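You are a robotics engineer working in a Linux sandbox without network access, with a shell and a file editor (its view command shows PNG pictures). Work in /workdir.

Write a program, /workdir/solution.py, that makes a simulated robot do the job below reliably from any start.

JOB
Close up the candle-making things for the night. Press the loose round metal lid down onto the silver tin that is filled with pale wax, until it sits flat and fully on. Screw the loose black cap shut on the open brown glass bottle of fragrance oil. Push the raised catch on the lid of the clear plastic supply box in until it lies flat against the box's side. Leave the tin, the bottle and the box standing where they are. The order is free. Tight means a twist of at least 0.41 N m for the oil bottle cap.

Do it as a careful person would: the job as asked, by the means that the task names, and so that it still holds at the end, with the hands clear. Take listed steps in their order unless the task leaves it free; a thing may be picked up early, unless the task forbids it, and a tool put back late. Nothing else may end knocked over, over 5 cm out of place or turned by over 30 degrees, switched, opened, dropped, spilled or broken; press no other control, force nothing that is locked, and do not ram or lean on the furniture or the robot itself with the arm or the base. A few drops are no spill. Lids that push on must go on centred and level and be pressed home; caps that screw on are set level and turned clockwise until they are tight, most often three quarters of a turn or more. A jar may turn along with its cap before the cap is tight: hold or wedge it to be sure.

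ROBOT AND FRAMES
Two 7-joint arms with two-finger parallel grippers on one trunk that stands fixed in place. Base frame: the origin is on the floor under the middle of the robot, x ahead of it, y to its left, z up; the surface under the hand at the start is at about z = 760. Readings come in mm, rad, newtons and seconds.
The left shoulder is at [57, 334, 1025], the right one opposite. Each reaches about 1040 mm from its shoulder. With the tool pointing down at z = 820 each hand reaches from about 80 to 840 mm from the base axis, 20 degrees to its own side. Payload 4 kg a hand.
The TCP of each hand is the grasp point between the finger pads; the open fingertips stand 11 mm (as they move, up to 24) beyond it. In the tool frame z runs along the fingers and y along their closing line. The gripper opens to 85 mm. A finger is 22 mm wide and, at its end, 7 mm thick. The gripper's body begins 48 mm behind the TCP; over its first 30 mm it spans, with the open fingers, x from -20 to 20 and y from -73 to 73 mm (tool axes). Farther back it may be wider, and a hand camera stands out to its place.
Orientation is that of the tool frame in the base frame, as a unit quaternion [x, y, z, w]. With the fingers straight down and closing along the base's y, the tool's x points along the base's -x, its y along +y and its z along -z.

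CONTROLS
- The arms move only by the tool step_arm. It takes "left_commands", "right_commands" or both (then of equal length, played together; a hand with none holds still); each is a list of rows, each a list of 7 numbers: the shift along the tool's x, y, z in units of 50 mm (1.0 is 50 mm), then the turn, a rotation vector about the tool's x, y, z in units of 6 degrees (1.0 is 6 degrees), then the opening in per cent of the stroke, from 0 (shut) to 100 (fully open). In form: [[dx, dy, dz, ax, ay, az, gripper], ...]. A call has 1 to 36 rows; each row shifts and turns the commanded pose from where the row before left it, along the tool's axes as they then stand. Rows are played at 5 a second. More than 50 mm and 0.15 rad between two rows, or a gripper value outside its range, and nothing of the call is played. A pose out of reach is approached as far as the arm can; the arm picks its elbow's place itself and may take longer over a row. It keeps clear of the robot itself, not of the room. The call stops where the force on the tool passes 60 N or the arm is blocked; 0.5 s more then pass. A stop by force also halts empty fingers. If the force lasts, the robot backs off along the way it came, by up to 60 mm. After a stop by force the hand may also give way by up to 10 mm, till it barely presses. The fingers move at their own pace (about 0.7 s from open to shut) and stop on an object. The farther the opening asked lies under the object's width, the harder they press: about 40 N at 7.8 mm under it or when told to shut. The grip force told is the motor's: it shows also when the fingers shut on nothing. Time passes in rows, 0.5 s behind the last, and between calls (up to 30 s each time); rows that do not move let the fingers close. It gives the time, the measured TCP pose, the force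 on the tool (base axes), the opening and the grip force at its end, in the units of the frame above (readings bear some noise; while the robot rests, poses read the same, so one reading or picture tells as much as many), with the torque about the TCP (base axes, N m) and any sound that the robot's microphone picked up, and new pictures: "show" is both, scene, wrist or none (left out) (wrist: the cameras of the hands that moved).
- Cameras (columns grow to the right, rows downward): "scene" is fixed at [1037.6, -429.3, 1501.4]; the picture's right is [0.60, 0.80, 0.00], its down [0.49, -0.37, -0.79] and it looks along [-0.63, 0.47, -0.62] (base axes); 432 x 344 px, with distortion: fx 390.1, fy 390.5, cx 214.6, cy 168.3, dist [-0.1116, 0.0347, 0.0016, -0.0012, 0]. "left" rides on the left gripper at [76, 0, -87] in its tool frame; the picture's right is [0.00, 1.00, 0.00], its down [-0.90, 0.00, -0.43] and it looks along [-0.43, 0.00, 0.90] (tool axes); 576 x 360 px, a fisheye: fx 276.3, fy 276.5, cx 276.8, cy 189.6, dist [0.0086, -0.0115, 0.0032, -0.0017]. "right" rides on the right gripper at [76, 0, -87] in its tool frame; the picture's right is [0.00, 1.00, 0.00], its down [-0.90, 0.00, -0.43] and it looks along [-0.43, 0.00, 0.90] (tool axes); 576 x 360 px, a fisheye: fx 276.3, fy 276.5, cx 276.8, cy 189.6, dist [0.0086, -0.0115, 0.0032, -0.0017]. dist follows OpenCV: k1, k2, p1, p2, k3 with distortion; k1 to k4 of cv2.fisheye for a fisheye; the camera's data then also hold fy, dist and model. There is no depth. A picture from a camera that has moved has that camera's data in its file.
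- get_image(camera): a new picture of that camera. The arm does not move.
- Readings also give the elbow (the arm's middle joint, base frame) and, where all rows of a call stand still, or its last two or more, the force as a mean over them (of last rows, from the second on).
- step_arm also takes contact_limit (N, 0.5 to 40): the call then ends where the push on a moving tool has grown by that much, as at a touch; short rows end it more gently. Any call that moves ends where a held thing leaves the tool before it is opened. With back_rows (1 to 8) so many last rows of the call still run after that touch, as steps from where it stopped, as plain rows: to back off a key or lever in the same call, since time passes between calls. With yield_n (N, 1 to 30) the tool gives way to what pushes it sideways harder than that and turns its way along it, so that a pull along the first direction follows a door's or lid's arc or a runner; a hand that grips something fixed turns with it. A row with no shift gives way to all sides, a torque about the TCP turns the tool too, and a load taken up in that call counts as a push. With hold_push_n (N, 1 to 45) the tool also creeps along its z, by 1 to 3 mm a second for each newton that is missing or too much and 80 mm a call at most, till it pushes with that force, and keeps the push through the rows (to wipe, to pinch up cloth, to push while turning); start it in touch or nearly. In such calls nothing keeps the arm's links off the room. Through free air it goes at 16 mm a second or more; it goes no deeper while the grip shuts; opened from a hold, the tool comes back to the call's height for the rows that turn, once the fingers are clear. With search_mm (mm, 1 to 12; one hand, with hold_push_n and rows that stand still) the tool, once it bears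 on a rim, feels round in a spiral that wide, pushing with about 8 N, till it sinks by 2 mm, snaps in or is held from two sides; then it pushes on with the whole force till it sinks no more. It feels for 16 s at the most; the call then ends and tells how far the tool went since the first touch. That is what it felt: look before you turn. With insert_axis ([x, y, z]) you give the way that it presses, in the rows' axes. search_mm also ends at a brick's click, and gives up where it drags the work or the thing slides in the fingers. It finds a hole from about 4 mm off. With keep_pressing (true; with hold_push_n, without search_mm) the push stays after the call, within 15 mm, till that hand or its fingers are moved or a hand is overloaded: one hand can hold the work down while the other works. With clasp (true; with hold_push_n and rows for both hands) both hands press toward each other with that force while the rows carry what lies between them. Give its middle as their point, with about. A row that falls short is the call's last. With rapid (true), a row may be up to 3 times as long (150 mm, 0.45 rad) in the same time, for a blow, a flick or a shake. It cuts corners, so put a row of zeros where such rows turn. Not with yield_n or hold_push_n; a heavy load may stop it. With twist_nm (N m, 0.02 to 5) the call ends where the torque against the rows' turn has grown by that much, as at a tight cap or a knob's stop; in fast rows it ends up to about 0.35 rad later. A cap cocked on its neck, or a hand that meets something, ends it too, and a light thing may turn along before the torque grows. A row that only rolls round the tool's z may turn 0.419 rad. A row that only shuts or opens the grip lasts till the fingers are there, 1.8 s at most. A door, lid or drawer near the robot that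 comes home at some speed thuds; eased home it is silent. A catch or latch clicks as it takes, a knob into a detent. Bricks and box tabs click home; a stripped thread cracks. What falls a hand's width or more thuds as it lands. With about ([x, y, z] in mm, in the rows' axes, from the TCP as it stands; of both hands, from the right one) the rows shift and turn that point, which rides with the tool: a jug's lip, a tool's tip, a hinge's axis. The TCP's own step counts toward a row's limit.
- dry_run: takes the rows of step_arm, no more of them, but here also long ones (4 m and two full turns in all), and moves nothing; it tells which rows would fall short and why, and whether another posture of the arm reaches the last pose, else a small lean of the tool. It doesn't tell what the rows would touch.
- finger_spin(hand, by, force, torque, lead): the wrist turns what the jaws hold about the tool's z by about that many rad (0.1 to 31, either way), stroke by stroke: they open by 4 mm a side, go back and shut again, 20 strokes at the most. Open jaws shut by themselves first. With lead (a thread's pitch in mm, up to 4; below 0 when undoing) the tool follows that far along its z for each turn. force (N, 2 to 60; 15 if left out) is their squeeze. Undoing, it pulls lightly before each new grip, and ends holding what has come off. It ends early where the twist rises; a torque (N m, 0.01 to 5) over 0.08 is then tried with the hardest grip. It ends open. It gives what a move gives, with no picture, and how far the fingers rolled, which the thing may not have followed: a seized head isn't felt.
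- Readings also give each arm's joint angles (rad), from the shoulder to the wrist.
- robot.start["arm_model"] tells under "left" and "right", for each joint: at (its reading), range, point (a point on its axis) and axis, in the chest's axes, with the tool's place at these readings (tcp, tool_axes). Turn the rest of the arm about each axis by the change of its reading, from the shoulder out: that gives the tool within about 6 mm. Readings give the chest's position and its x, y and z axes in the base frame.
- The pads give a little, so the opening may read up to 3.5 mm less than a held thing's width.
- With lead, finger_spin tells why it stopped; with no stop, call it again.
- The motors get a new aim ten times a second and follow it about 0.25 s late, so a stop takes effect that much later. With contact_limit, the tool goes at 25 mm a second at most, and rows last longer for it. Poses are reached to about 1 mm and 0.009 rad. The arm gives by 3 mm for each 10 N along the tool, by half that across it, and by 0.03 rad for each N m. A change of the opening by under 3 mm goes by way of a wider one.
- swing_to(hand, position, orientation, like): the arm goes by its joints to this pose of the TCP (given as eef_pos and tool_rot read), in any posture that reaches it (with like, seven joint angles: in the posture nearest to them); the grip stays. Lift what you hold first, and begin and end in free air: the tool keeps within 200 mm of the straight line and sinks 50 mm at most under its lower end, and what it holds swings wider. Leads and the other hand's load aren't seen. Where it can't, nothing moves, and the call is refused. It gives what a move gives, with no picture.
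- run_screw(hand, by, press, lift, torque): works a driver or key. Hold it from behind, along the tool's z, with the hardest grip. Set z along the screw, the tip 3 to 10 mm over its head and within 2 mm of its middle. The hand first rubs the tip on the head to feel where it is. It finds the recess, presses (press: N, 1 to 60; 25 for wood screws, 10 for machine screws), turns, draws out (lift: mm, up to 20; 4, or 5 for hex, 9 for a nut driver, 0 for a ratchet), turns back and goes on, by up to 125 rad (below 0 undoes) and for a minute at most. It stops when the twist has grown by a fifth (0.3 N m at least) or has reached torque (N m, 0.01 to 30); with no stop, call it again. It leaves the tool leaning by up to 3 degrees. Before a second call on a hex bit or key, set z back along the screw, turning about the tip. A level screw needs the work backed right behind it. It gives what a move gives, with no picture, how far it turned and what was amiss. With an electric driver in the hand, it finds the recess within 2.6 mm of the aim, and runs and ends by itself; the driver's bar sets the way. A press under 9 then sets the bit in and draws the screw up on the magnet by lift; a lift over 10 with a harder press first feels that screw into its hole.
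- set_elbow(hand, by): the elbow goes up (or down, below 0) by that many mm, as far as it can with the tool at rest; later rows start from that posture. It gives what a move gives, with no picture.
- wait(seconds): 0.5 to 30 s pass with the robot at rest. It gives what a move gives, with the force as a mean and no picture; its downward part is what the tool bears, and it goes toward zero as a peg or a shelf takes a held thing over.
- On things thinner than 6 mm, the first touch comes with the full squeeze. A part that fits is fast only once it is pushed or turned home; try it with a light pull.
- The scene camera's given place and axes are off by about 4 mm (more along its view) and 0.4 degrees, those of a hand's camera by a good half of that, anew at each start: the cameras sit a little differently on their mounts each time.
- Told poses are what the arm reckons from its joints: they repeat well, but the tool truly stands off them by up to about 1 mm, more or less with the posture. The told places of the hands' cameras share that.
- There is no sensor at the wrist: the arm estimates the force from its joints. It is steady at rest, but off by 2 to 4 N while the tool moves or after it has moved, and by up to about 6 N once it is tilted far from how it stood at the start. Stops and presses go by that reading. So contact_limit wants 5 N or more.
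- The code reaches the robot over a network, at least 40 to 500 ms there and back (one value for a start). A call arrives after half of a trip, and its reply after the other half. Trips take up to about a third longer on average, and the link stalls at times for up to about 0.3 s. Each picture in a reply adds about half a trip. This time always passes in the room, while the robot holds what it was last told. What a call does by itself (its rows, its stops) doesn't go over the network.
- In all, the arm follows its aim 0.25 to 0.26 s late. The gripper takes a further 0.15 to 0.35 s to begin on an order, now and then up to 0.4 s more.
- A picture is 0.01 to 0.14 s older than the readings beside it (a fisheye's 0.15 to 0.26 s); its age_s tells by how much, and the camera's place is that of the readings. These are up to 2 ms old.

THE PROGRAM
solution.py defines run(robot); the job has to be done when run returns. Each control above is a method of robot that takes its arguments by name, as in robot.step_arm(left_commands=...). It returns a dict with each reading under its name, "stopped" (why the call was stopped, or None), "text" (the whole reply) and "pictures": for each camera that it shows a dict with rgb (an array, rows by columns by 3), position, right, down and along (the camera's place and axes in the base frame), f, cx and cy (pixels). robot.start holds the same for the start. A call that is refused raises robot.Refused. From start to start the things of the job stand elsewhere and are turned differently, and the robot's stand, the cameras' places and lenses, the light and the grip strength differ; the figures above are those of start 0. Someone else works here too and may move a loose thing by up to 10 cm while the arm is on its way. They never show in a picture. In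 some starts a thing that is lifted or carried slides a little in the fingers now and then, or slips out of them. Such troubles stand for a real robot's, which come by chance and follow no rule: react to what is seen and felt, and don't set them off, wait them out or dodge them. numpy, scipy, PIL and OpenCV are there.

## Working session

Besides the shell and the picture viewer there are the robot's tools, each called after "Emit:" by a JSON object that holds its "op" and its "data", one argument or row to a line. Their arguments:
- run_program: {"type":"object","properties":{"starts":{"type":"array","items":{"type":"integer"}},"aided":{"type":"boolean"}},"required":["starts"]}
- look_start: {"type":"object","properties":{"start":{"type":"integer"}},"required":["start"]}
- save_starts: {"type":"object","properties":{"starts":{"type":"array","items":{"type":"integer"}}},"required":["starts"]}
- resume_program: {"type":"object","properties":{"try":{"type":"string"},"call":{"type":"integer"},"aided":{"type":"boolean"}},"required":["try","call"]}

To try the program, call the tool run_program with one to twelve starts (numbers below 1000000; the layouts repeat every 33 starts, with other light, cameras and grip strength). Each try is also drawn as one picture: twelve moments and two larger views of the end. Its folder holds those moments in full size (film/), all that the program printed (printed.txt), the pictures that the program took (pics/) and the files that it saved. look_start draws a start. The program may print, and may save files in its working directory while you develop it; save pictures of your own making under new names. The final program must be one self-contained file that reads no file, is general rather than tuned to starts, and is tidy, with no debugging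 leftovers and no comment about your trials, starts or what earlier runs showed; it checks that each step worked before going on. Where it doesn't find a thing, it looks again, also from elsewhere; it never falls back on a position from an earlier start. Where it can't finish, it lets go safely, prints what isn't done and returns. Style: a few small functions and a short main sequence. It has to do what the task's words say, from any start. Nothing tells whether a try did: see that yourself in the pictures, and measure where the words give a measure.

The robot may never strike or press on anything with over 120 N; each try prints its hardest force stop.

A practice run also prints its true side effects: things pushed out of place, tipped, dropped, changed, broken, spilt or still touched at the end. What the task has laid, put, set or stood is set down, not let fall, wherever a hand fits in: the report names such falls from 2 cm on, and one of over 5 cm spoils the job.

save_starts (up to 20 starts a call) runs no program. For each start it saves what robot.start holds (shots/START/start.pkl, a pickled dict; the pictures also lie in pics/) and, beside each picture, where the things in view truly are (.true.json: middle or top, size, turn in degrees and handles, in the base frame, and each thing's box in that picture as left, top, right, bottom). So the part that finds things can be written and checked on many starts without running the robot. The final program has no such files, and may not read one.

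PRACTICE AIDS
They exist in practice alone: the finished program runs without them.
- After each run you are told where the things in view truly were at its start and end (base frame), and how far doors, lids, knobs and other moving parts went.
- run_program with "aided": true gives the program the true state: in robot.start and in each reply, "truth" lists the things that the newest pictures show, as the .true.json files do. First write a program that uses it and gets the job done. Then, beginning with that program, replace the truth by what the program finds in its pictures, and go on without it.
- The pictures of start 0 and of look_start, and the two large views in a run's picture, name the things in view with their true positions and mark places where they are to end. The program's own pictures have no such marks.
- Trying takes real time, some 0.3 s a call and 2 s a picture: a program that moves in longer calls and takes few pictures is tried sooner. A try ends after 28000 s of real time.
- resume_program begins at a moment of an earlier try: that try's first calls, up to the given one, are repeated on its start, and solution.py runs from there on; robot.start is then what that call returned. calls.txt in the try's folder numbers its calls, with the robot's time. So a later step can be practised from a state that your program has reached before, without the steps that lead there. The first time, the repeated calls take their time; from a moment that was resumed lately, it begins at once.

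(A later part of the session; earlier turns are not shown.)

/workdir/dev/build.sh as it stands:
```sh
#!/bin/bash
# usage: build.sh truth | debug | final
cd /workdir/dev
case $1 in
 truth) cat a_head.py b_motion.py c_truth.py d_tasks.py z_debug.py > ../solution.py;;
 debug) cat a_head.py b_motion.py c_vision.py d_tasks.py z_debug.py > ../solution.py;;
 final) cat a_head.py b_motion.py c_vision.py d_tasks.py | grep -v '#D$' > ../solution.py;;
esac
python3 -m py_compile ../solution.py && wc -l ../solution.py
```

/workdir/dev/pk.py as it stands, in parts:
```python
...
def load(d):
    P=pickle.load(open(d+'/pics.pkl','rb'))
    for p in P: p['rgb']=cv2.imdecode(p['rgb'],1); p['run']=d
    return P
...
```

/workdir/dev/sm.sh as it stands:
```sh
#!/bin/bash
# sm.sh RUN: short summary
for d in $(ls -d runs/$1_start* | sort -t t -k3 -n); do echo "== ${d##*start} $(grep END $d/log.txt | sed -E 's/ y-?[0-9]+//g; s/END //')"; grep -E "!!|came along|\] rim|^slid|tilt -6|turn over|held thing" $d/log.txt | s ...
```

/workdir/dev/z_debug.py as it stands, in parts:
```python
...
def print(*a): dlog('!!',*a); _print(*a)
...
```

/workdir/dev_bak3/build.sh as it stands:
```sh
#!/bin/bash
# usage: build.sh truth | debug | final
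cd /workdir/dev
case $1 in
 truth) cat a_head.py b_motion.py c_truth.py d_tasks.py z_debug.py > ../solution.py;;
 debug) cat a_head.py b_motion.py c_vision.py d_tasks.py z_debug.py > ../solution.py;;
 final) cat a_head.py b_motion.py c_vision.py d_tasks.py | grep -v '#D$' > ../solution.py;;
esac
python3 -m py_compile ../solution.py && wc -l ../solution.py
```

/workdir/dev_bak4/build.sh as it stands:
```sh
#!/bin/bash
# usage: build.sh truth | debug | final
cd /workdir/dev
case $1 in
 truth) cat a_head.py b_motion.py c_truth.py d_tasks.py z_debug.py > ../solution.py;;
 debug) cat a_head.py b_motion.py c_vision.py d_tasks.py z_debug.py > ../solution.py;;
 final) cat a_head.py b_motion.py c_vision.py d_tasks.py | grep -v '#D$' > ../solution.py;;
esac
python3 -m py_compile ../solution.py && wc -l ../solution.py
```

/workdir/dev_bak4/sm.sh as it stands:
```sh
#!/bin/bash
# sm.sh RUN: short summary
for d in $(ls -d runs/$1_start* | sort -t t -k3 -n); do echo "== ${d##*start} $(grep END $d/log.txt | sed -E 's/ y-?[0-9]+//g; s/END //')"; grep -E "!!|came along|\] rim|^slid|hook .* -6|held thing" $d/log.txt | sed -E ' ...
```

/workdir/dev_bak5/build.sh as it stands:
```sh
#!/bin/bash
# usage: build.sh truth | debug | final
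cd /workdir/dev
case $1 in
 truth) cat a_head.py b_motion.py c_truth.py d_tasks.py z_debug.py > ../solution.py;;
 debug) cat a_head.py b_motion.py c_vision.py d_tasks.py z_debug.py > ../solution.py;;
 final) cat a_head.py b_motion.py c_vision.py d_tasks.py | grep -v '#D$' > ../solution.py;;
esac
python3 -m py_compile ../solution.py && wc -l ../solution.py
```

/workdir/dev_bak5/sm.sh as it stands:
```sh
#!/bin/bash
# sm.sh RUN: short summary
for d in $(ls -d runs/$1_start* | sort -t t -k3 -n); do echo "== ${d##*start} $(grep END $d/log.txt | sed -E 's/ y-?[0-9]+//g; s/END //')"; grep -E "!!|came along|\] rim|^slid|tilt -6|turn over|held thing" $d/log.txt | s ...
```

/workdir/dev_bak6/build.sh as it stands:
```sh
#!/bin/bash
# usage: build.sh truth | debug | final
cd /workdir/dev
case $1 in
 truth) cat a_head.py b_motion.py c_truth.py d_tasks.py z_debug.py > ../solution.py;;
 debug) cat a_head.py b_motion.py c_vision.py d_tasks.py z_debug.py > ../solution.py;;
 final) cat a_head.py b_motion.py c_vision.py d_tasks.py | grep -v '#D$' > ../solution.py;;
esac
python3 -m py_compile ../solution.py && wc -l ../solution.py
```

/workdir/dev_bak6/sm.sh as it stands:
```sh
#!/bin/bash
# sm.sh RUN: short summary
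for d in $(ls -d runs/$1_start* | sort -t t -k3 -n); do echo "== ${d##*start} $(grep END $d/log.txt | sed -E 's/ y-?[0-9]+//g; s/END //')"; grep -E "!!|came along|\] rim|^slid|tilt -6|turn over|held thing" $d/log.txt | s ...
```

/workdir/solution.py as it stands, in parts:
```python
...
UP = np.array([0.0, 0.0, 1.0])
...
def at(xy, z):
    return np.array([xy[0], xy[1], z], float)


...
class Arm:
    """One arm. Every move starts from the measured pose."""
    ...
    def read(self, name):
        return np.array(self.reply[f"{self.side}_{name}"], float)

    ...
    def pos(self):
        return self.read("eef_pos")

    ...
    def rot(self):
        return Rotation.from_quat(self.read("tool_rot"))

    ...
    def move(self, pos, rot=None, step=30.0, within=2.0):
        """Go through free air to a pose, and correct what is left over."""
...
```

Emit:
{"op": "run_program", "data": {
  "starts": [145,146,147,148,149,150,151,153,154,155,156,157],
  "aided": true
}}

```text
start 145: the program ran to its end; ended at 529 s after 311 calls; force stops 0; side effects: none; picture: runs/054_start145/film.png
truly, at the start (base frame, mm): lavender tin candle middle [721.0, 278.0, 782.0], turned 91.0 degrees; fragrance oil bottle middle [640.0, 91.0, 800.0], turned 127.0 degrees; supply box catch middle [648.0, -220.0, 813.0], turned to 80.0 degrees (shut 0.0, open 80.0); dye bottle cap middle [687.0, -217.0, 805.0], turned -178.0 degrees; dye bottle middle [687.0, -200.0, 805.0], turned -178.0 degrees; dye bottle middle [688.0, -272.0, 805.0], turned -176.0 degrees; supply box lid middle [719.0, -220.0, 829.0], turned to -0.0 degrees (shut 0.0, open 115.0); dye bottle cap middle [689.0, -289.0, 805.0], turned -176.0 degrees; long tealight wick middle [688.0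, -148.0, 810.0], turned -90.0 degrees; dye bottle middle [677.0, -216.0, 774.0], turned -178.0 degrees; dye bottle middle [679.0, -277.0, 774.0], turned 3.0 degrees; dye bottle cap middle [680.0, -294.0, 774.0], turned 3.0 degrees; long tealight wick middle [722.0, -260.0, 810.0], turned -90.0 degrees; dye bottle cap middle [684.0, -172.0, 774.0], turned 172.0 degrees; lift-out tray middle [720.0, -220.0, 804.0], turned -90.0 degrees; dye bottle middle [729.0, -181.0, 805.0], turned 12.0 degrees
truly, at the end (base frame, mm): lavender tin candle middle [727.0, 275.0, 782.0], turned 90.0 degrees; fragrance oil bottle middle [641.0, 92.0, 800.0], turned 129.0 degrees; supply box catch middle [658.0, -222.0, 804.0], turned to -0.0 degrees (shut 0.0, open 80.0); dye bottle cap middle [694.0, -290.0, 805.0], turned -175.0 degrees; dye bottle middle [692.0, -273.0, 805.0], turned -175.0 degrees; dye bottle cap middle [691.0, -218.0, 805.0], turned -177.0 degrees; dye bottle cap middle [685.0, -295.0, 774.0], turned 4.0 degrees; dye bottle middle [684.0, -278.0, 774.0], turned 4.0 degrees; supply box lid middle [723.0, -221.0, 829.0], turned to -0.0 degrees (shut 0.0, open 115.0); dye bottle middle [690.0, -201.0, 805.0], turned -177.0 degrees; dye bottle cap middle [681.0, -234.0, 774.0], turned -177.0 degrees; oil bottle cap middle [641.0, 92.0, 837.0], turned -86.0 degrees; tin lid middle [727.0, 275.0, 800.0], turned -90.0 degrees; long tealight wick middle [726.0, -261.0, 810.0], turned -89.0 degrees; dye bottle middle [681.0, -217.0, 774.0], turned -177.0 degrees; dye bottle cap middle [713.0, -299.0, 774.0], turned 3.0 degrees
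truly, parts that move: supply box catch turns from 0 (shut) to 80 (open) degrees: 80 at the start, -0 to 80 on the way, -0 at the end; supply box lid turns from 0 (shut) to 115 (open) degrees: -0 at the start, -0 to -0 on the way, -0 at the end

start 146: the program ran to its end; ended at 491 s after 338 calls; force stops 0; side effects: none; picture: runs/054_start146/film.png
truly, at the start (base frame, mm): lavender tin candle middle [582.0, 300.0, 782.0], turned -151.0 degrees; fragrance oil bottle middle [795.0, 12.0, 800.0], turned -55.0 degrees; supply box catch middle [648.0, -220.0, 813.0], turned to 80.0 degrees (shut 0.0, open 80.0); tin lid middle [630.0, 200.0, 766.0], turned -90.0 degrees; dye bottle cap middle [687.0, -217.0, 805.0], turned -178.0 degrees; dye bottle middle [688.0, -272.0, 805.0], turned -176.0 degrees; dye bottle middle [687.0, -200.0, 805.0], turned -178.0 degrees; supply box lid middle [719.0, -220.0, 829.0], turned to -0.0 degrees (shut 0.0, open 115.0); dye bottle cap middle [689.0, -289.0, 805.0], turned -176.0 degrees; oil bottle cap middle [630.0, 30.0, 766.0], turned -90.0 degrees; long tealight wick middle [688.0, -148.0, 810.0], turned -90.0 degrees; dye bottle cap middle [677.0, -233.0, 774.0], turned -178.0 degrees; dye bottle middle [677.0, -216.0, 774.0], turned -178.0 degrees; dye bottle middle [679.0, -277.0, 774.0], turned 3.0 degrees; dye bottle cap middle [680.0, -294.0, 774.0], turned 3.0 degrees; long tealight wick middle [722.0, -260.0, 810.0], turned -90.0 degrees
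truly, at the end (base frame, mm): lavender tin candle middle [587.0, 298.0, 782.0], turned -150.0 degrees; fragrance oil bottle middle [796.0, 14.0, 800.0], turned -58.0 degrees; supply box catch middle [658.0, -222.0, 804.0], turned to -0.0 degrees (shut 0.0, open 80.0); tin lid middle [586.0, 298.0, 802.0], turned -90.0 degrees; dye bottle cap middle [694.0, -290.0, 805.0], turned -175.0 degrees; dye bottle middle [692.0, -272.0, 805.0], turned -175.0 degrees; dye bottle cap middle [692.0, -218.0, 805.0], turned -177.0 degrees; dye bottle cap middle [685.0, -295.0, 774.0], turned 4.0 degrees; dye bottle middle [684.0, -278.0, 774.0], turned 4.0 degrees; supply box lid middle [724.0, -220.0, 829.0], turned to -0.0 degrees (shut 0.0, open 115.0); dye bottle middle [691.0, -200.0, 805.0], turned -177.0 degrees; dye bottle cap middle [682.0, -234.0, 774.0], turned -177.0 degrees; long tealight wick middle [727.0, -260.0, 810.0], turned -89.0 degrees; dye bottle middle [681.0, -217.0, 774.0], turned -177.0 degrees; dye bottle cap middle [713.0, -298.0, 774.0], turned 3.0 degrees; dye bottle middle [712.0, -281.0, 774.0], turned 3.0 degrees
truly, parts that move: supply box catch turns from 0 (shut) to 80 (open) degrees: 80 at the start, -0 to 80 on the way, -0 at the end; supply box lid turns from 0 (shut) to 115 (open) degrees: -0 at the start, -0 to -0 on the way, -0 at the end

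start 147: the program ran to its end; ended at 474 s after 314 calls; force stops 0; side effects: none; picture: runs/054_start147/film.png
truly, at the start (base frame, mm): lavender tin candle middle [724.0, 134.0, 782.0], turned -177.0 degrees; fragrance oil bottle middle [693.0, 45.0, 800.0], turned 167.0 degrees; supply box catch middle [648.0, -270.0, 813.0], turned to 80.0 degrees (shut 0.0, open 80.0); tin lid middle [630.0, 150.0, 766.0], turned -90.0 degrees; long tealight wick middle [688.0, -198.0, 810.0], turned -90.0 degrees; dye bottle middle [687.0, -250.0, 805.0], turned -178.0 degrees; dye bottle cap middle [687.0, -267.0, 805.0], turned -178.0 degrees; supply box lid middle [719.0, -270.0, 829.0], turned to -0.0 degrees (shut 0.0, open 115.0); oil bottle cap middle [630.0, -20.0, 766.0], turned -90.0 degrees; dye bottle middle [688.0, -322.0, 805.0], turned -176.0 degrees; dye bottle middle [687.0, -205.0, 774.0], turned 172.0 degrees; dye bottle cap middle [684.0, -222.0, 774.0], turned 172.0 degrees; dye bottle middle [677.0, -266.0, 774.0], turned -178.0 degrees; dye bottle middle [729.0, -231.0, 805.0], turned 12.0 degrees; dye bottle cap middle [677.0, -283.0, 774.0], turned -178.0 degrees; dye bottle cap middle [689.0, -339.0, 805.0], turned -176.0 degrees
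truly, at the end (base frame, mm): lavender tin candle middle [730.0, 128.0, 782.0], turned -178.0 degrees; fragrance oil bottle middle [692.0, 45.0, 800.0], turned 158.0 degrees; supply box catch middle [657.0, -272.0, 804.0], turned to -0.0 degrees (shut 0.0, open 80.0); dye bottle middle [692.0, -323.0, 805.0], turned -175.0 degrees; dye bottle cap middle [693.0, -340.0, 805.0], turned -175.0 degrees; dye bottle cap middle [691.0, -268.0, 805.0], turned -177.0 degrees; dye bottle middle [690.0, -251.0, 805.0], turned -177.0 degrees; supply box lid middle [723.0, -271.0, 829.0], turned to -0.0 degrees (shut 0.0, open 115.0); dye bottle middle [683.0, -328.0, 774.0], turned 4.0 degrees; dye bottle cap middle [681.0, -284.0, 774.0], turned -177.0 degrees; dye bottle cap middle [684.0, -345.0, 774.0], turned 4.0 degrees; dye bottle middle [680.0, -267.0, 774.0], turned -177.0 degrees; long tealight wick middle [690.0, -199.0, 810.0], turned -89.0 degrees; long tealight wick middle [726.0, -311.0, 810.0], turned -89.0 degrees; lift-out tray middle [723.0, -271.0, 804.0], turned -89.0 degrees; dye bottle cap middle [687.0, -224.0, 774.0], turned 173.0 degrees
truly, parts that move: supply box catch turns from 0 (shut) to 80 (open) degrees: 80 at the start, -0 to 80 on the way, -0 at the end; supply box lid turns from 0 (shut) to 115 (open) degrees: -0 at the start, -0 to -0 on the way, -0 at the end

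start 148: the program ran to its end; ended at 504 s after 331 calls; force stops 0; side effects: none; picture: runs/054_start148/film.png
truly, at the start (base frame, mm): lavender tin candle middle [688.0, 236.0, 782.0], turned -177.0 degrees; fragrance oil bottle middle [834.0, -122.0, 800.0], turned 16.0 degrees; supply box catch middle [698.0, -270.0, 813.0], turned to 80.0 degrees (shut 0.0, open 80.0); dye bottle middle [738.0, -322.0, 805.0], turned -176.0 degrees; dye bottle cap middle [737.0, -267.0, 805.0], turned -178.0 degrees; dye bottle middle [737.0, -250.0, 805.0], turned -178.0 degrees; dye bottle cap middle [739.0, -339.0, 805.0], turned -176.0 degrees; supply box lid middle [769.0, -270.0, 829.0], turned to -0.0 degrees (shut 0.0, open 115.0); long tealight wick middle [738.0, -198.0, 810.0], turned -90.0 degrees; dye bottle cap middle [727.0, -283.0, 774.0], turned -178.0 degrees; dye bottle middle [727.0, -266.0, 774.0], turned -178.0 degrees; dye bottle middle [729.0, -327.0, 774.0], turned 3.0 degrees; dye bottle cap middle [730.0, -344.0, 774.0], turned 3.0 degrees; dye bottle cap middle [734.0, -222.0, 774.0], turned 172.0 degrees; lift-out tray middle [770.0, -270.0, 804.0], turned -90.0 degrees; dye bottle middle [737.0, -205.0, 774.0], turned 172.0 degrees
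truly, at the end (base frame, mm): lavender tin candle middle [693.0, 235.0, 782.0], turned -177.0 degrees; fragrance oil bottle middle [834.0, -122.0, 800.0], turned 19.0 degrees; supply box catch middle [707.0, -271.0, 804.0], turned to 0.1 degrees (shut 0.0, open 80.0); tin lid middle [693.0, 235.0, 802.0], turned -147.0 degrees; dye bottle middle [741.0, -322.0, 805.0], turned -176.0 degrees; dye bottle cap middle [742.0, -339.0, 805.0], turned -176.0 degrees; dye bottle cap middle [740.0, -267.0, 805.0], turned -177.0 degrees; dye bottle middle [739.0, -250.0, 805.0], turned -177.0 degrees; supply box lid middle [772.0, -270.0, 829.0], turned to -0.0 degrees (shut 0.0, open 115.0); dye bottle middle [732.0, -327.0, 774.0], turned 4.0 degrees; dye bottle cap middle [733.0, -345.0, 774.0], turned 4.0 degrees; dye bottle middle [729.0, -267.0, 774.0], turned -177.0 degrees; long tealight wick middle [740.0, -199.0, 810.0], turned -89.0 degrees; long tealight wick middle [775.0, -310.0, 810.0], turned -89.0 degrees; dye bottle cap middle [736.0, -223.0, 774.0], turned 173.0 degrees; lift-out tray middle [773.0, -270.0, 804.0], turned -89.0 degrees
truly, parts that move: supply box catch turns from 0 (shut) to 80 (open) degrees: 80 at the start, -0 to 80 on the way, 0.1 at the end; supply box lid turns from 0 (shut) to 115 (open) degrees: -0 at the start, -0 to -0 on the way, -0 at the end

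start 149: the program ran to its end; ended at 517 s after 303 calls; force stops 0; side effects: none; picture: runs/054_start149/film.png
truly, at the start (base frame, mm): lavender tin candle middle [776.0, 194.0, 782.0], turned 174.0 degrees; fragrance oil bottle middle [722.0, 57.0, 800.0], turned -97.0 degrees; supply box catch middle [648.0, -220.0, 813.0], turned to 80.0 degrees (shut 0.0, open 80.0); tin lid middle [630.0, 200.0, 766.0], turned -90.0 degrees; dye bottle middle [687.0, -200.0, 805.0], turned -178.0 degrees; dye bottle cap middle [687.0, -217.0, 805.0], turned -178.0 degrees; oil bottle cap middle [630.0, 30.0, 766.0], turned -90.0 degrees; long tealight wick middle [688.0, -148.0, 810.0], turned -90.0 degrees; supply box lid middle [719.0, -220.0, 829.0], turned to -0.0 degrees (shut 0.0, open 115.0); dye bottle middle [688.0, -272.0, 805.0], turned -176.0 degrees; dye bottle cap middle [689.0, -289.0, 805.0], turned -176.0 degrees; dye bottle middle [677.0, -216.0, 774.0], turned -178.0 degrees; dye bottle cap middle [684.0, -172.0, 774.0], turned 172.0 degrees; dye bottle cap middle [677.0, -233.0, 774.0], turned -178.0 degrees; dye bottle middle [687.0, -155.0, 774.0], turned 172.0 degrees; dye bottle middle [729.0, -181.0, 805.0], turned 12.0 degrees
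truly, at the end (base frame, mm): lavender tin candle middle [783.0, 192.0, 782.0], turned 174.0 degrees; fragrance oil bottle middle [721.0, 58.0, 800.0], turned -96.0 degrees; supply box catch middle [657.0, -222.0, 804.0], turned to -0.0 degrees (shut 0.0, open 80.0); dye bottle cap middle [692.0, -290.0, 805.0], turned -176.0 degrees; dye bottle middle [691.0, -273.0, 805.0], turned -176.0 degrees; dye bottle cap middle [690.0, -218.0, 805.0], turned -177.0 degrees; dye bottle cap middle [684.0, -295.0, 774.0], turned 4.0 degrees; dye bottle middle [683.0, -278.0, 774.0], turned 4.0 degrees; supply box lid middle [722.0, -221.0, 829.0], turned to -0.0 degrees (shut 0.0, open 115.0); dye bottle middle [690.0, -201.0, 805.0], turned -177.0 degrees; dye bottle cap middle [680.0, -234.0, 774.0], turned -177.0 degrees; long tealight wick middle [725.0, -261.0, 810.0], turned -89.0 degrees; dye bottle middle [680.0, -217.0, 774.0], turned -177.0 degrees; dye bottle cap middle [711.0, -299.0, 774.0], turned 3.0 degrees; dye bottle middle [710.0, -282.0, 774.0], turned 3.0 degrees; lift-out tray middle [723.0, -221.0, 804.0], turned -89.0 degrees
truly, parts that move: supply box catch turns from 0 (shut) to 80 (open) degrees: 80 at the start, -0 to 80 on the way, -0 at the end; supply box lid turns from 0 (shut) to 115 (open) degrees: -0 at the start, -0 to -0 on the way, -0 at the end

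start 150: the program ran to its end; ended at 559 s after 313 calls; force stops 0; side effects: none; picture: runs/054_start150/film.png
truly, at the start (base frame, mm): lavender tin candle middle [619.0, 248.0, 782.0], turned -110.0 degrees; fragrance oil bottle middle [607.0, 74.0, 800.0], turned 124.0 degrees; supply box catch middle [648.0, -270.0, 813.0], turned to 80.0 degrees (shut 0.0, open 80.0); tin lid middle [630.0, 150.0, 766.0], turned -90.0 degrees; dye bottle middle [687.0, -249.0, 805.0], turned -178.0 degrees; dye bottle cap middle [687.0, -267.0, 805.0], turned -178.0 degrees; long tealight wick middle [688.0, -198.0, 810.0], turned -90.0 degrees; oil bottle cap middle [630.0, -20.0, 766.0], turned -90.0 degrees; supply box lid middle [719.0, -270.0, 829.0], turned to -0.0 degrees (shut 0.0, open 115.0); dye bottle middle [688.0, -321.0, 805.0], turned -176.0 degrees; dye bottle cap middle [689.0, -339.0, 805.0], turned -176.0 degrees; dye bottle middle [677.0, -265.0, 774.0], turned -178.0 degrees; dye bottle cap middle [684.0, -222.0, 774.0], turned 172.0 degrees; dye bottle cap middle [677.0, -283.0, 774.0], turned -178.0 degrees; dye bottle middle [687.0, -205.0, 774.0], turned 172.0 degrees; dye bottle middle [729.0, -231.0, 805.0], turned 12.0 degrees
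truly, at the end (base frame, mm): lavender tin candle middle [623.0, 248.0, 782.0], turned -111.0 degrees; fragrance oil bottle middle [606.0, 74.0, 800.0], turned 121.0 degrees; supply box catch middle [658.0, -272.0, 804.0], turned to -0.0 degrees (shut 0.0, open 80.0); tin lid middle [623.0, 247.0, 802.0], turned -21.0 degrees; dye bottle middle [693.0, -322.0, 805.0], turned -175.0 degrees; dye bottle cap middle [694.0, -340.0, 805.0], turned -175.0 degrees; dye bottle cap middle [692.0, -268.0, 805.0], turned -177.0 degrees; dye bottle middle [691.0, -251.0, 805.0], turned -177.0 degrees; supply box lid middle [724.0, -270.0, 829.0], turned to -0.0 degrees (shut 0.0, open 115.0); dye bottle middle [684.0, -328.0, 774.0], turned 4.0 degrees; dye bottle cap middle [682.0, -284.0, 774.0], turned -177.0 degrees; dye bottle cap middle [686.0, -345.0, 774.0], turned 4.0 degrees; dye bottle middle [681.0, -267.0, 774.0], turned -177.0 degrees; long tealight wick middle [691.0, -199.0, 810.0], turned -89.0 degrees; oil bottle cap middle [606.0, 74.0, 837.0], turned -86.0 degrees; long tealight wick middle [727.0, -310.0, 810.0], turned -89.0 degrees
truly, parts that move: supply box catch turns from 0 (shut) to 80 (open) degrees: 80 at the start, -0 to 80 on the way, -0 at the end; supply box lid turns from 0 (shut) to 115 (open) degrees: -0 at the start, -0 to -0 on the way, -0 at the end

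start 151: the program ran to its end; ended at 475 s after 318 calls; force stops 0; side effects: none; picture: runs/054_start151/film.png
truly, at the start (base frame, mm): lavender tin candle middle [790.0, 66.0, 782.0], turned -4.0 degrees; fragrance oil bottle middle [760.0, -89.0, 800.0], turned -17.0 degrees; supply box catch middle [698.0, -270.0, 813.0], turned to 80.0 degrees (shut 0.0, open 80.0); dye bottle cap middle [737.0, -267.0, 805.0], turned -178.0 degrees; dye bottle middle [738.0, -322.0, 805.0], turned -176.0 degrees; dye bottle middle [737.0, -250.0, 805.0], turned -178.0 degrees; dye bottle cap middle [739.0, -339.0, 805.0], turned -176.0 degrees; supply box lid middle [769.0, -270.0, 829.0], turned to -0.0 degrees (shut 0.0, open 115.0); dye bottle cap middle [727.0, -283.0, 774.0], turned -178.0 degrees; long tealight wick middle [738.0, -198.0, 810.0], turned -90.0 degrees; dye bottle middle [727.0, -266.0, 774.0], turned -178.0 degrees; dye bottle middle [729.0, -327.0, 774.0], turned 3.0 degrees; dye bottle cap middle [730.0, -344.0, 774.0], turned 3.0 degrees; dye bottle cap middle [734.0, -222.0, 774.0], turned 172.0 degrees; long tealight wick middle [772.0, -310.0, 810.0], turned -90.0 degrees; lift-out tray middle [770.0, -270.0, 804.0], turned -90.0 degrees
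truly, at the end (base frame, mm): lavender tin candle middle [802.0, 62.0, 782.0], turned -2.0 degrees; fragrance oil bottle middle [761.0, -88.0, 800.0], turned -15.0 degrees; supply box catch middle [707.0, -272.0, 804.0], turned to -0.0 degrees (shut 0.0, open 80.0); dye bottle middle [741.0, -323.0, 805.0], turned -175.0 degrees; dye bottle cap middle [743.0, -340.0, 805.0], turned -175.0 degrees; dye bottle cap middle [740.0, -268.0, 805.0], turned -177.0 degrees; dye bottle middle [740.0, -251.0, 805.0], turned -177.0 degrees; supply box lid middle [772.0, -271.0, 829.0], turned to -0.0 degrees (shut 0.0, open 115.0); dye bottle middle [733.0, -328.0, 774.0], turned 4.0 degrees; dye bottle cap middle [731.0, -284.0, 774.0], turned -177.0 degrees; dye bottle cap middle [734.0, -345.0, 774.0], turned 4.0 degrees; dye bottle middle [730.0, -267.0, 774.0], turned -177.0 degrees; long tealight wick middle [740.0, -199.0, 810.0], turned -89.0 degrees; long tealight wick middle [776.0, -311.0, 810.0], turned -89.0 degrees; dye bottle cap middle [737.0, -223.0, 774.0], turned 173.0 degrees; lift-out tray middle [773.0, -271.0, 804.0], turned -89.0 degrees
truly, parts that move: supply box catch turns from 0 (shut) to 80 (open) degrees: 80 at the start, -0 to 80 on the way, -0 at the end; supply box lid turns from 0 (shut) to 115 (open) degrees: -0 at the start, -0 to -0 on the way, -0 at the end

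start 153: the program ran to its end; ended at 470 s after 321 calls; force stops 0; side effects: none; picture: runs/054_start153/film.png
truly, at the start (base frame, mm): lavender tin candle middle [715.0, 297.0, 782.0], turned -98.0 degrees; fragrance oil bottle middle [758.0, 95.0, 800.0], turned -133.0 degrees; supply box catch middle [648.0, -220.0, 813.0], turned to 80.0 degrees (shut 0.0, open 80.0); dye bottle middle [687.0, -199.0, 805.0], turned -178.0 degrees; dye bottle cap middle [687.0, -217.0, 805.0], turned -178.0 degrees; supply box lid middle [719.0, -220.0, 829.0], turned to -0.0 degrees (shut 0.0, open 115.0); long tealight wick middle [688.0, -148.0, 810.0], turned -90.0 degrees; dye bottle middle [688.0, -271.0, 805.0], turned -176.0 degrees; dye bottle cap middle [689.0, -289.0, 805.0], turned -176.0 degrees; dye bottle middle [677.0, -215.0, 774.0], turned -178.0 degrees; tin lid middle [630.0, 200.0, 766.0], turned -90.0 degrees; dye bottle cap middle [684.0, -172.0, 774.0], turned 172.0 degrees; dye bottle middle [729.0, -181.0, 805.0], turned 12.0 degrees; dye bottle middle [687.0, -155.0, 774.0], turned 172.0 degrees; dye bottle middle [679.0, -276.0, 774.0], turned 3.0 degrees; lift-out tray middle [720.0, -220.0, 804.0], turned -90.0 degrees
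truly, at the end (base frame, mm): lavender tin candle middle [733.0, 207.0, 782.0], turned -105.0 degrees; fragrance oil bottle middle [759.0, 94.0, 800.0], turned -135.0 degrees; supply box catch middle [658.0, -222.0, 804.0], turned to -0.0 degrees (shut 0.0, open 80.0); dye bottle cap middle [693.0, -290.0, 805.0], turned -175.0 degrees; dye bottle middle [692.0, -273.0, 805.0], turned -175.0 degrees; dye bottle cap middle [691.0, -218.0, 805.0], turned -177.0 degrees; dye bottle cap middle [685.0, -295.0, 774.0], turned 4.0 degrees; dye bottle middle [684.0, -278.0, 774.0], turned 4.0 degrees; supply box lid middle [723.0, -221.0, 829.0], turned to -0.0 degrees (shut 0.0, open 115.0); dye bottle middle [690.0, -201.0, 805.0], turned -177.0 degrees; dye bottle cap middle [681.0, -234.0, 774.0], turned -177.0 degrees; long tealight wick middle [726.0, -261.0, 810.0], turned -89.0 degrees; dye bottle middle [680.0, -217.0, 774.0], turned -177.0 degrees; dye bottle cap middle [712.0, -299.0, 774.0], turned 3.0 degrees; lift-out tray middle [724.0, -221.0, 804.0], turned -89.0 degrees; long tealight wick middle [691.0, -149.0, 810.0], turned -89.0 degrees
truly, parts that move: supply box catch turns from 0 (shut) to 80 (open) degrees: 80 at the start, -0 to 80 on the way, -0 at the end; supply box lid turns from 0 (shut) to 115 (open) degrees: -0 at the start, -0 to -0 on the way, -0 at the end

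start 154: the program ran to its end; ended at 498 s after 335 calls; force stops 0; side effects: none; picture: runs/054_start154/film.png
truly, at the start (base frame, mm): lavender tin candle middle [765.0, 165.0, 782.0], turned 130.0 degrees; fragrance oil bottle middle [573.0, -85.0, 800.0], turned 68.0 degrees; supply box catch middle [648.0, -170.0, 813.0], turned to 80.0 degrees (shut 0.0, open 80.0); dye bottle cap middle [687.0, -167.0, 805.0], turned -178.0 degrees; dye bottle middle [687.0, -150.0, 805.0], turned -178.0 degrees; dye bottle middle [688.0, -222.0, 805.0], turned -176.0 degrees; dye bottle cap middle [689.0, -239.0, 805.0], turned -176.0 degrees; supply box lid middle [719.0, -170.0, 829.0], turned to -0.0 degrees (shut 0.0, open 115.0); long tealight wick middle [688.0, -98.0, 810.0], turned -90.0 degrees; dye bottle middle [677.0, -166.0, 774.0], turned -178.0 degrees; dye bottle middle [679.0, -227.0, 774.0], turned 3.0 degrees; dye bottle cap middle [680.0, -244.0, 774.0], turned 3.0 degrees; dye bottle cap middle [684.0, -122.0, 774.0], turned 172.0 degrees; tin lid middle [630.0, 250.0, 766.0], turned -90.0 degrees; lift-out tray middle [720.0, -170.0, 804.0], turned -90.0 degrees; dye bottle middle [687.0, -105.0, 774.0], turned 172.0 degrees
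truly, at the end (base frame, mm): lavender tin candle middle [759.0, 116.0, 782.0], turned 131.0 degrees; fragrance oil bottle middle [572.0, -82.0, 800.0], turned 58.0 degrees; supply box catch middle [659.0, -172.0, 804.0], turned to -0.0 degrees (shut 0.0, open 80.0); oil bottle cap middle [572.0, -82.0, 837.0], turned -111.0 degrees; dye bottle cap middle [695.0, -240.0, 805.0], turned -175.0 degrees; dye bottle middle [693.0, -223.0, 805.0], turned -175.0 degrees; dye bottle cap middle [686.0, -245.0, 774.0], turned 4.0 degrees; dye bottle middle [685.0, -228.0, 774.0], turned 4.0 degrees; dye bottle cap middle [692.0, -168.0, 805.0], turned -177.0 degrees; supply box lid middle [724.0, -170.0, 829.0], turned to -0.0 degrees (shut 0.0, open 115.0); dye bottle cap middle [713.0, -248.0, 774.0], turned 3.0 degrees; dye bottle cap middle [682.0, -184.0, 774.0], turned -177.0 degrees; long tealight wick middle [727.0, -210.0, 810.0], turned -89.0 degrees; dye bottle middle [691.0, -151.0, 805.0], turned -177.0 degrees; dye bottle middle [712.0, -231.0, 774.0], turned 3.0 degrees; dye bottle middle [681.0, -167.0, 774.0], turned -177.0 degrees
truly, parts that move: supply box catch turns from 0 (shut) to 80 (open) degrees: 80 at the start, -0 to 80 on the way, -0 at the end; supply box lid turns from 0 (shut) to 115 (open) degrees: -0 at the start, -0 to -0 on the way, -0 at the end

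start 155: the program ran to its end; ended at 549 s after 323 calls; force stops 0; side effects: none; picture: runs/054_start155/film.png
truly, at the start (base frame, mm): lavender tin candle middle [719.0, 301.0, 782.0], turned -178.0 degrees; fragrance oil bottle middle [735.0, 138.0, 800.0], turned -4.0 degrees; supply box catch middle [648.0, -170.0, 813.0], turned to 80.0 degrees (shut 0.0, open 80.0); tin lid middle [630.0, 250.0, 766.0], turned -90.0 degrees; dye bottle middle [687.0, -150.0, 805.0], turned -178.0 degrees; long tealight wick middle [688.0, -98.0, 810.0], turned -90.0 degrees; dye bottle cap middle [687.0, -167.0, 805.0], turned -178.0 degrees; oil bottle cap middle [630.0, 80.0, 766.0], turned -90.0 degrees; supply box lid middle [719.0, -170.0, 829.0], turned to -0.0 degrees (shut 0.0, open 115.0); dye bottle middle [688.0, -222.0, 805.0], turned -176.0 degrees; dye bottle middle [677.0, -166.0, 774.0], turned -178.0 degrees; dye bottle cap middle [684.0, -122.0, 774.0], turned 172.0 degrees; dye bottle middle [687.0, -105.0, 774.0], turned 172.0 degrees; dye bottle cap middle [677.0, -183.0, 774.0], turned -178.0 degrees; dye bottle cap middle [689.0, -239.0, 805.0], turned -176.0 degrees; dye bottle middle [729.0, -131.0, 805.0], turned 12.0 degrees
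truly, at the end (base frame, mm): lavender tin candle middle [724.0, 299.0, 782.0], turned -178.0 degrees; fragrance oil bottle middle [733.0, 138.0, 800.0], turned -23.0 degrees; supply box catch middle [657.0, -171.0, 804.0], turned to -0.0 degrees (shut 0.0, open 80.0); dye bottle cap middle [692.0, -240.0, 805.0], turned -176.0 degrees; dye bottle middle [691.0, -223.0, 805.0], turned -176.0 degrees; tin lid middle [724.0, 299.0, 800.0], turned -88.0 degrees; dye bottle cap middle [683.0, -245.0, 774.0], turned 3.0 degrees; dye bottle middle [683.0, -228.0, 774.0], turned 3.0 degrees; dye bottle cap middle [691.0, -168.0, 805.0], turned -178.0 degrees; supply box lid middle [722.0, -171.0, 829.0], turned to -0.0 degrees (shut 0.0, open 115.0); dye bottle cap middle [711.0, -249.0, 774.0], turned 2.0 degrees; long tealight wick middle [725.0, -211.0, 810.0], turned -90.0 degrees; dye bottle cap middle [681.0, -184.0, 774.0], turned -178.0 degrees; dye bottle middle [690.0, -151.0, 805.0], turned -178.0 degrees; dye bottle middle [710.0, -232.0, 774.0], turned 2.0 degrees; dye bottle middle [680.0, -167.0, 774.0], turned -178.0 degrees
truly, parts that move: supply box catch turns from 0 (shut) to 80 (open) degrees: 80 at the start, -0 to 80 on the way, -0 at the end; supply box lid turns from 0 (shut) to 115 (open) degrees: -0 at the start, -0 to -0 on the way, -0 at the end

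start 156: the program ran to its end; ended at 517 s after 314 calls; force stops 0; side effects: none; picture: runs/054_start156/film.png
truly, at the start (base frame, mm): lavender tin candle middle [773.0, 334.0, 782.0], turned 115.0 degrees; fragrance oil bottle middle [682.0, 25.0, 800.0], turned 85.0 degrees; supply box catch middle [648.0, -170.0, 813.0], turned to 80.0 degrees (shut 0.0, open 80.0); dye bottle middle [687.0, -150.0, 805.0], turned -178.0 degrees; long tealight wick middle [688.0, -98.0, 810.0], turned -90.0 degrees; dye bottle cap middle [687.0, -167.0, 805.0], turned -178.0 degrees; supply box lid middle [719.0, -170.0, 829.0], turned to -0.0 degrees (shut 0.0, open 115.0); dye bottle middle [688.0, -222.0, 805.0], turned -176.0 degrees; dye bottle middle [677.0, -166.0, 774.0], turned -178.0 degrees; dye bottle cap middle [684.0, -122.0, 774.0], turned 172.0 degrees; dye bottle cap middle [689.0, -239.0, 805.0], turned -176.0 degrees; dye bottle middle [687.0, -105.0, 774.0], turned 172.0 degrees; dye bottle cap middle [677.0, -183.0, 774.0], turned -178.0 degrees; dye bottle middle [729.0, -131.0, 805.0], turned 12.0 degrees; dye bottle cap middle [732.0, -148.0, 805.0], turned 12.0 degrees; lift-out tray middle [720.0, -170.0, 804.0], turned -90.0 degrees
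truly, at the end (base frame, mm): lavender tin candle middle [785.0, 332.0, 782.0], turned 114.0 degrees; fragrance oil bottle middle [682.0, 26.0, 800.0], turned 85.0 degrees; supply box catch middle [657.0, -172.0, 804.0], turned to -0.0 degrees (shut 0.0, open 80.0); dye bottle cap middle [694.0, -240.0, 805.0], turned -175.0 degrees; dye bottle middle [692.0, -223.0, 805.0], turned -175.0 degrees; dye bottle cap middle [685.0, -245.0, 774.0], turned 4.0 degrees; dye bottle middle [684.0, -228.0, 774.0], turned 4.0 degrees; dye bottle cap middle [691.0, -168.0, 805.0], turned -177.0 degrees; supply box lid middle [723.0, -171.0, 829.0], turned to -0.0 degrees (shut 0.0, open 115.0); dye bottle cap middle [712.0, -249.0, 774.0], turned 3.0 degrees; long tealight wick middle [726.0, -211.0, 810.0], turned -89.0 degrees; dye bottle cap middle [681.0, -184.0, 774.0], turned -177.0 degrees; dye bottle middle [690.0, -151.0, 805.0], turned -177.0 degrees; dye bottle middle [712.0, -231.0, 774.0], turned 3.0 degrees; dye bottle middle [680.0, -167.0, 774.0], turned -177.0 degrees; long tealight wick middle [754.0, -232.0, 810.0], turned -89.0 degrees
truly, parts that move: supply box catch turns from 0 (shut) to 80 (open) degrees: 80 at the start, -0 to 80 on the way, -0 at the end; supply box lid turns from 0 (shut) to 115 (open) degrees: -0 at the start, -0 to -0 on the way, -0 at the end

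start 157: the program ran to its end; ended at 473 s after 313 calls; force stops 0; side effects: none; picture: runs/054_start157/film.png
truly, at the start (base frame, mm): lavender tin candle middle [730.0, 218.0, 782.0], turned -44.0 degrees; fragrance oil bottle middle [601.0, 117.0, 800.0], turned -102.0 degrees; supply box catch middle [648.0, -220.0, 813.0], turned to 80.0 degrees (shut 0.0, open 80.0); dye bottle cap middle [687.0, -217.0, 805.0], turned -178.0 degrees; dye bottle middle [688.0, -272.0, 805.0], turned -176.0 degrees; dye bottle middle [687.0, -200.0, 805.0], turned -178.0 degrees; dye bottle cap middle [689.0, -289.0, 805.0], turned -176.0 degrees; supply box lid middle [719.0, -220.0, 829.0], turned to -0.0 degrees (shut 0.0, open 115.0); long tealight wick middle [688.0, -148.0, 810.0], turned -90.0 degrees; dye bottle middle [677.0, -216.0, 774.0], turned -178.0 degrees; dye bottle middle [679.0, -277.0, 774.0], turned 3.0 degrees; dye bottle cap middle [680.0, -294.0, 774.0], turned 3.0 degrees; dye bottle cap middle [684.0, -172.0, 774.0], turned 172.0 degrees; long tealight wick middle [722.0, -260.0, 810.0], turned -90.0 degrees; lift-out tray middle [720.0, -220.0, 804.0], turned -90.0 degrees; dye bottle middle [729.0, -181.0, 805.0], turned 12.0 degrees
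truly, at the end (base frame, mm): lavender tin candle middle [738.0, 218.0, 782.0], turned -44.0 degrees; fragrance oil bottle middle [598.0, 122.0, 800.0], turned -123.0 degrees; supply box catch middle [658.0, -222.0, 804.0], turned to -0.0 degrees (shut 0.0, open 80.0); oil bottle cap middle [598.0, 122.0, 837.0], turned -110.0 degrees; dye bottle cap middle [693.0, -290.0, 805.0], turned -175.0 degrees; dye bottle middle [692.0, -273.0, 805.0], turned -175.0 degrees; dye bottle cap middle [691.0, -218.0, 805.0], turned -177.0 degrees; dye bottle cap middle [685.0, -295.0, 774.0], turned 4.0 degrees; dye bottle middle [684.0, -278.0, 774.0], turned 4.0 degrees; supply box lid middle [723.0, -221.0, 829.0], turned to -0.0 degrees (shut 0.0, open 115.0); dye bottle middle [690.0, -201.0, 805.0], turned -177.0 degrees; dye bottle cap middle [681.0, -234.0, 774.0], turned -177.0 degrees; long tealight wick middle [726.0, -261.0, 810.0], turned -89.0 degrees; dye bottle middle [680.0, -217.0, 774.0], turned -177.0 degrees; dye bottle cap middle [712.0, -299.0, 774.0], turned 3.0 degrees; dye bottle middle [711.0, -281.0, 774.0], turned 3.0 degrees
truly, parts that move: supply box catch turns from 0 (shut) to 80 (open) degrees: 80 at the start, -0 to 80 on the way, -0 at the end; supply box lid turns from 0 (shut) to 115 (open) degrees: -0 at the start, -0 to -0 on the way, -0 at the end
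```

```bash
cd /workdir; bash dev/sm.sh 054; grep -h "heard at\|heights 7\|heights 28" runs/054_*/log.txt | cut -c1-50 | paste - - - | head -20
```

```text
== 145 lid [727, 275, 800] t0; candle [727, 275, 782] t0; cap [641, 92, 837] t0; bottle [641, 92, 800] t0; catch [660, -222, 812] a-0.0 t 528.3
== 146 lid [586, 298, 802] t0; candle [587, 298, 782] t0; cap [796, 14, 837] t0; bottle [796, 14, 800] t0; catch [660, -222, 812] a-0.0 t 491.2
== 147 lid [730, 128, 802] t0; candle [730, 128, 782] t0; cap [692, 45, 837] t0; bottle [692, 45, 800] t0; catch [659, -272, 812] a-0.0 t 474.0
== 148 lid [693, 235, 802] t0; candle [693, 235, 782] t0; cap [834, -122, 837] t0; bottle [834, -122, 800] t0; catch [709, -271, 812] a0.1 t 504.2
== 149 lid [783, 192, 802] t0; candle [783, 192, 782] t0; cap [721, 58, 837] t0; bottle [721, 58, 800] t0; catch [659, -222, 812] a-0.0 t 516.1
== 150 lid [623, 247, 802] t0; candle [623, 248, 782] t0; cap [606, 74, 837] t0; bottle [606, 74, 800] t0; catch [661, -272, 812] a-0.0 t 558.5
== 151 lid [802, 62, 800] t0; candle [802, 62, 782] t0; cap [761, -88, 837] t0; bottle [761, -88, 800] t0; catch [709, -272, 812] a-0.0 t 474.7
== 153 lid [733, 207, 802] t0; candle [733, 207, 782] t0; cap [759, 94, 837] t0; bottle [759, 94, 800] t0; catch [660, -222, 812] a-0.0 t 470.2
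== 154 lid [759, 116, 800] t0; candle [759, 116, 782] t0; cap [572, -82, 837] t0; bottle [572, -82, 800] t0; catch [661, -172, 812] a-0.0 t 498.1
== 155 lid [724, 299, 800] t0; candle [724, 299, 782] t0; cap [733, 138, 837] t0; bottle [733, 138, 800] t0; catch [659, -171, 812] a-0.0 t 548.0
== 156 lid [784, 332, 802] t0; candle [785, 332, 782] t0; cap [682, 26, 837] t0; bottle [682, 26, 800] t0; catch [660, -172, 812] a-0.0 t 517.0
== 157 lid [738, 218, 800] t0; candle [738, 218, 782] t0; cap [598, 122, 837] t0; bottle [598, 122, 800] t0; catch [660, -222, 812] a-0.0 t 473.0
[80] heights 7.0 [1.8 1.2 1.3 1.4]  	heard at 28.0 snap	[83] heights 28.0 [-0.3]  
[83] heights 7.0 [1.1 1.3 1.1 1.5]  	[86] heights 28.0 [1.]  	[81] heights 7.0 [1.1 1.5 1.2 0.9]  
[84] heights 28.0 [1.2]  	[81] heights 7.0 [1.4 1.4 1.4 1.1]  	[84] heights 28.0 [1.1]  
[79] heights 7.0 [1.2 1.1 1.1 1.3]  	[82] heights 28.0 [1.5]  	heard at 7.0 snap
[80] heights 7.0 [1.4 1.2 1.4 1.2]  	[83] heights 28.0 [1.2]  	[86] heights 7.0 [1.1 1.1 1.2 1. ]  
heard at 28.0 snap	[89] heights 28.0 [0.1]  	[100] heights 7.0 [1.4 1.3 1.3 1.6]  
[103] heights 28.0 [1.3]  	[105] heights 7.0 [1.9 1.  1.1 0.8]  	heard at 28.0 snap
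[108] heights 28.0 [-0.2]  	[83] heights 7.0 [1.2 1.8 1.2 1.2]  	heard at 28.0 snap
[86] heights 28.0 [-0.1]  	heard at 7.0 snap	[79] heights 7.0 [0.9 0.8 0.8 1. ]  
[82] heights 28.0 [1.1]  	[79] heights 7.0 [1.6 1.2 1.4 1.5]  	heard at 28.0 snap
[82] heights 28.0 [-0.]  		
```

```bash
cd /workdir; cat > /tmp/p.py <<'E'
import pickle,glob,numpy as np,sys
for d in sorted(glob.glob('runs/054_start*')):
    C=pickle.load(open(d+'/calls.pkl','rb'))
    for i,(n,k,kw,r) in enumerate(C):
        if r.get('heard'):
            print(d[-3:],n,r['heard'],'|',' '.join(f"{c[2].get('contact_limit','-')}:{c[3]['left_eef_pos'][2]}/{c[3]['left_ft_force'][2]}" for c in C[i-7:i+2] if c[1]=='step_arm'))
E
python3 /tmp/p.py
```

```text
145 82 snap | -:855.6/0.0 7.0:833.1/0.1 -:855.8/-2.9 -:854.8/-2.2 7.0:833.2/-1.1 -:856.9/-1.9 -:855.1/-1.1 28.0:831.5/4.5 -:854.4/-0.2
146 80 snap | 7.0:832.9/1.3 -:855.9/1.4 -:855.8/2.1 7.0:833.1/3.1 -:856.1/1.6 -:855.6/1.7 7.0:832.9/2.1 -:856.2/1.6 -:855.9/1.8
147 81 snap | 7.0:833.3/2.3 -:855.5/-0.2 -:856.2/2.6 7.0:833.0/2.3 -:857.0/-1.5 -:853.9/1.2 7.0:832.7/3.2 -:853.4/-0.7 -:856.6/0.1
148 78 snap | 7.0:833.2/0.8 -:856.1/-1.4 -:854.9/-0.3 7.0:833.2/1.7 -:855.9/-0.2 -:854.9/0.6 7.0:833.2/1.1 -:856.1/0.3 -:855.1/0.6
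149 73 snap | -:885.8/-1.6 -:886.1/-1.9 -:855.8/-0.6 7.0:833.7/0.6 -:856.2/-1.0 -:855.9/-1.0 7.0:833.6/0.4 -:855.8/-1.9 -:856.2/-1.5
150 70 snap | -:873.7/1.0 -:873.2/1.5 -:873.4/2.0 -:886.0/0.9 -:884.8/2.0 -:855.7/1.8 7.0:833.2/2.1 -:856.4/-0.5
151 88 snap | -:857.0/-0.8 7.0:834.0/3.3 -:856.8/0.9 -:855.7/0.8 7.0:833.8/1.7 -:856.8/-0.8 -:856.7/0.6 28.0:832.9/2.6 -:855.7/1.0
153 97 snap | 7.0:833.2/2.3 -:856.9/-0.5 -:854.4/0.2 7.0:833.1/2.4 -:855.0/0.6 -:855.9/0.1 7.0:833.1/1.9 -:855.7/-1.6 -:856.2/0.5
154 107 snap | -:856.9/0.0 7.0:833.6/-0.4 -:857.3/-0.6 -:856.0/-0.4 7.0:833.3/2.0 -:856.0/-0.6 -:856.5/0.1 28.0:832.3/2.1 -:855.4/-1.0
155 85 snap | -:855.5/-2.0 7.0:833.0/0.0 -:855.5/-2.5 -:855.4/0.0 7.0:833.0/0.4 -:855.6/-2.6 -:857.0/0.1 28.0:831.7/1.4 -:854.7/-1.6
156 72 snap | -:873.7/0.0 -:886.1/-1.4 -:885.9/0.7 -:856.2/-0.5 7.0:833.4/0.2 -:856.7/-1.0 -:855.5/-0.8 7.0:833.3/1.5 -:855.7/-0.9
157 81 snap | -:855.5/-0.7 7.0:833.2/1.5 -:856.0/-0.5 -:855.6/-0.3 7.0:833.3/0.5 -:855.6/0.0 -:855.8/-1.2 28.0:831.8/4.1 -:854.4/-1.3
```

```bash
cd /workdir; cat > dev/x16.py <<'E'

def run(robot):
    arm=Arm(robot,'left'); arm.asked_opening=0.
    def row(dz):
        v=arm.rot.inv().apply(dz*UP)/50
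        arm.reply=robot.step_arm(left_commands=[[*v.tolist(),0,0,0,0]]+[[0,0,0,0,0,0,0]]*2)
        _print(f"{arm.pos[2]}/{arm.read('ft_force')[2]}",arm.reply.get('heard') or '',end=' ')
    arm.move(at(arm.pos,836.0),step=5.0)
    for k in range(14): row(-0.5)
    _print('|')
    for k in range(16): row(-1.0)
    _print('|')
    for k in range(12): row(2.0)
    l={t['name']:t for t in robot.get_image(camera='left')['truth']}.get('tin lid'); _print(l)
E
bash dev/build.sh debug; cat dev/x16.py >> solution.py
```

```text
1237 ../solution.py
```

Emit:
{"op": "resume_program", "data": {
  "try": "051_start144",
  "call": 182,
  "aided": true
}}

```text
start 144: the program ran to its end; ended at 333 s after 44 calls; force stops 0; side effects: none; picture: runs/055_start144/film.png
truly, at the start (base frame, mm): lavender tin candle middle [728.0, 180.0, 782.0], turned -177.0 degrees; fragrance oil bottle middle [621.0, -7.0, 800.0], turned 53.0 degrees; supply box catch middle [598.0, -170.0, 813.0], turned to 80.0 degrees (shut 0.0, open 80.0); tin lid middle [580.0, 250.0, 766.0], turned -90.0 degrees; oil bottle cap middle [580.0, 80.0, 766.0], turned -90.0 degrees; dye bottle middle [638.0, -221.0, 805.0], turned -176.0 degrees; dye bottle cap middle [637.0, -167.0, 805.0], turned -178.0 degrees; dye bottle cap middle [639.0, -239.0, 805.0], turned -176.0 degrees; dye bottle middle [637.0, -149.0, 805.0], turned -178.0 degrees; supply box lid middle [669.0, -170.0, 829.0], turned to -0.0 degrees (shut 0.0, open 115.0); long tealight wick middle [638.0, -98.0, 810.0], turned -90.0 degrees; dye bottle cap middle [627.0, -183.0, 774.0], turned -178.0 degrees; dye bottle middle [629.0, -226.0, 774.0], turned 3.0 degrees; dye bottle middle [627.0, -165.0, 774.0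], turned -178.0 degrees; dye bottle cap middle [630.0, -244.0, 774.0], turned 3.0 degrees; long tealight wick middle [672.0, -210.0, 810.0], turned -90.0 degrees
truly, at the end (base frame, mm): lavender tin candle middle [728.0, 181.0, 782.0], turned -177.0 degrees; fragrance oil bottle middle [621.0, -7.0, 800.0], turned 53.0 degrees; supply box catch middle [598.0, -170.0, 813.0], turned to 80.0 degrees (shut 0.0, open 80.0); tin lid middle [728.0, 181.0, 800.0], turned -177.0 degrees; tabbed wick middle [786.0, 196.0, 790.0], turned -90.0 degrees; tabbed wick middle [822.0, 221.0, 790.0], turned -90.0 degrees; tabbed wick middle [795.0, 262.0, 790.0], turned -90.0 degrees; tabbed wick middle [832.0, 243.0, 790.0], turned -90.0 degrees; wick centring bar middle [875.0, 190.0, 761.0], turned -85.0 degrees; fluted tart mould middle [815.0, 320.0, 770.0], turned -90.0 degrees; wick centring bar middle [905.0, 190.0, 761.0], turned -94.0 degrees; oil bottle cap middle [580.0, 80.0, 766.0], turned -90.0 degrees; fluted tart mould middle [815.0, 400.0, 770.0], turned -90.0 degrees; gift box lid middle [990.0, 190.0, 782.0], turned -86.0 degrees; kraft gift box middle [990.0, 190.0, 773.0], turned -86.0 degrees; dye bottle cap middle [639.0, -239.0, 805.0], turned -176.0 degrees
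truly, parts that move: supply box catch turns from 0 (shut) to 80 (open) degrees: 80 at the start, 80 to 80 on the way, 80 at the end; supply box lid turns from 0 (shut) to 115 (open) degrees: -0 at the start, -0 to -0 on the way, -0 at the end
835.7/1.4  834.9/0.9  835.1/0.8  833.9/1.1  834.0/1.3  832.7/0.8  832.6/2.5  832.5/2.9  832.5/3.4  832.4/4.5  832.4/4.6  832.3/5.6  832.3/5.6  832.2/7.4  |
832.2/8.0  832.2/7.9  832.4/8.8  832.4/10.0  832.3/10.6  832.2/11.6  831.1/12.7 snap 831.0/13.9  831.0/15.2  831.0/16.4  830.9/17.7  830.9/18.6  830.9/19.9  830.9/21.4  831.0/22.5  831.0/23.7  |
831.0/21.3  831.1/18.5  831.1/15.9  831.2/13.1  831.2/10.6  831.3/9.1  831.4/6.7  831.5/4.2  831.6/2.3  832.8/0.2  835.1/0.7  837.0/1.0  {'name': 'tin lid', 'centre': [728.0, 181.0, 800.0], 'size': [71.0, 71.0, 12.0], 'yaw': -177.0, 'tilt': 0, 'foot_top_z': [794.0, 807.0]}
```

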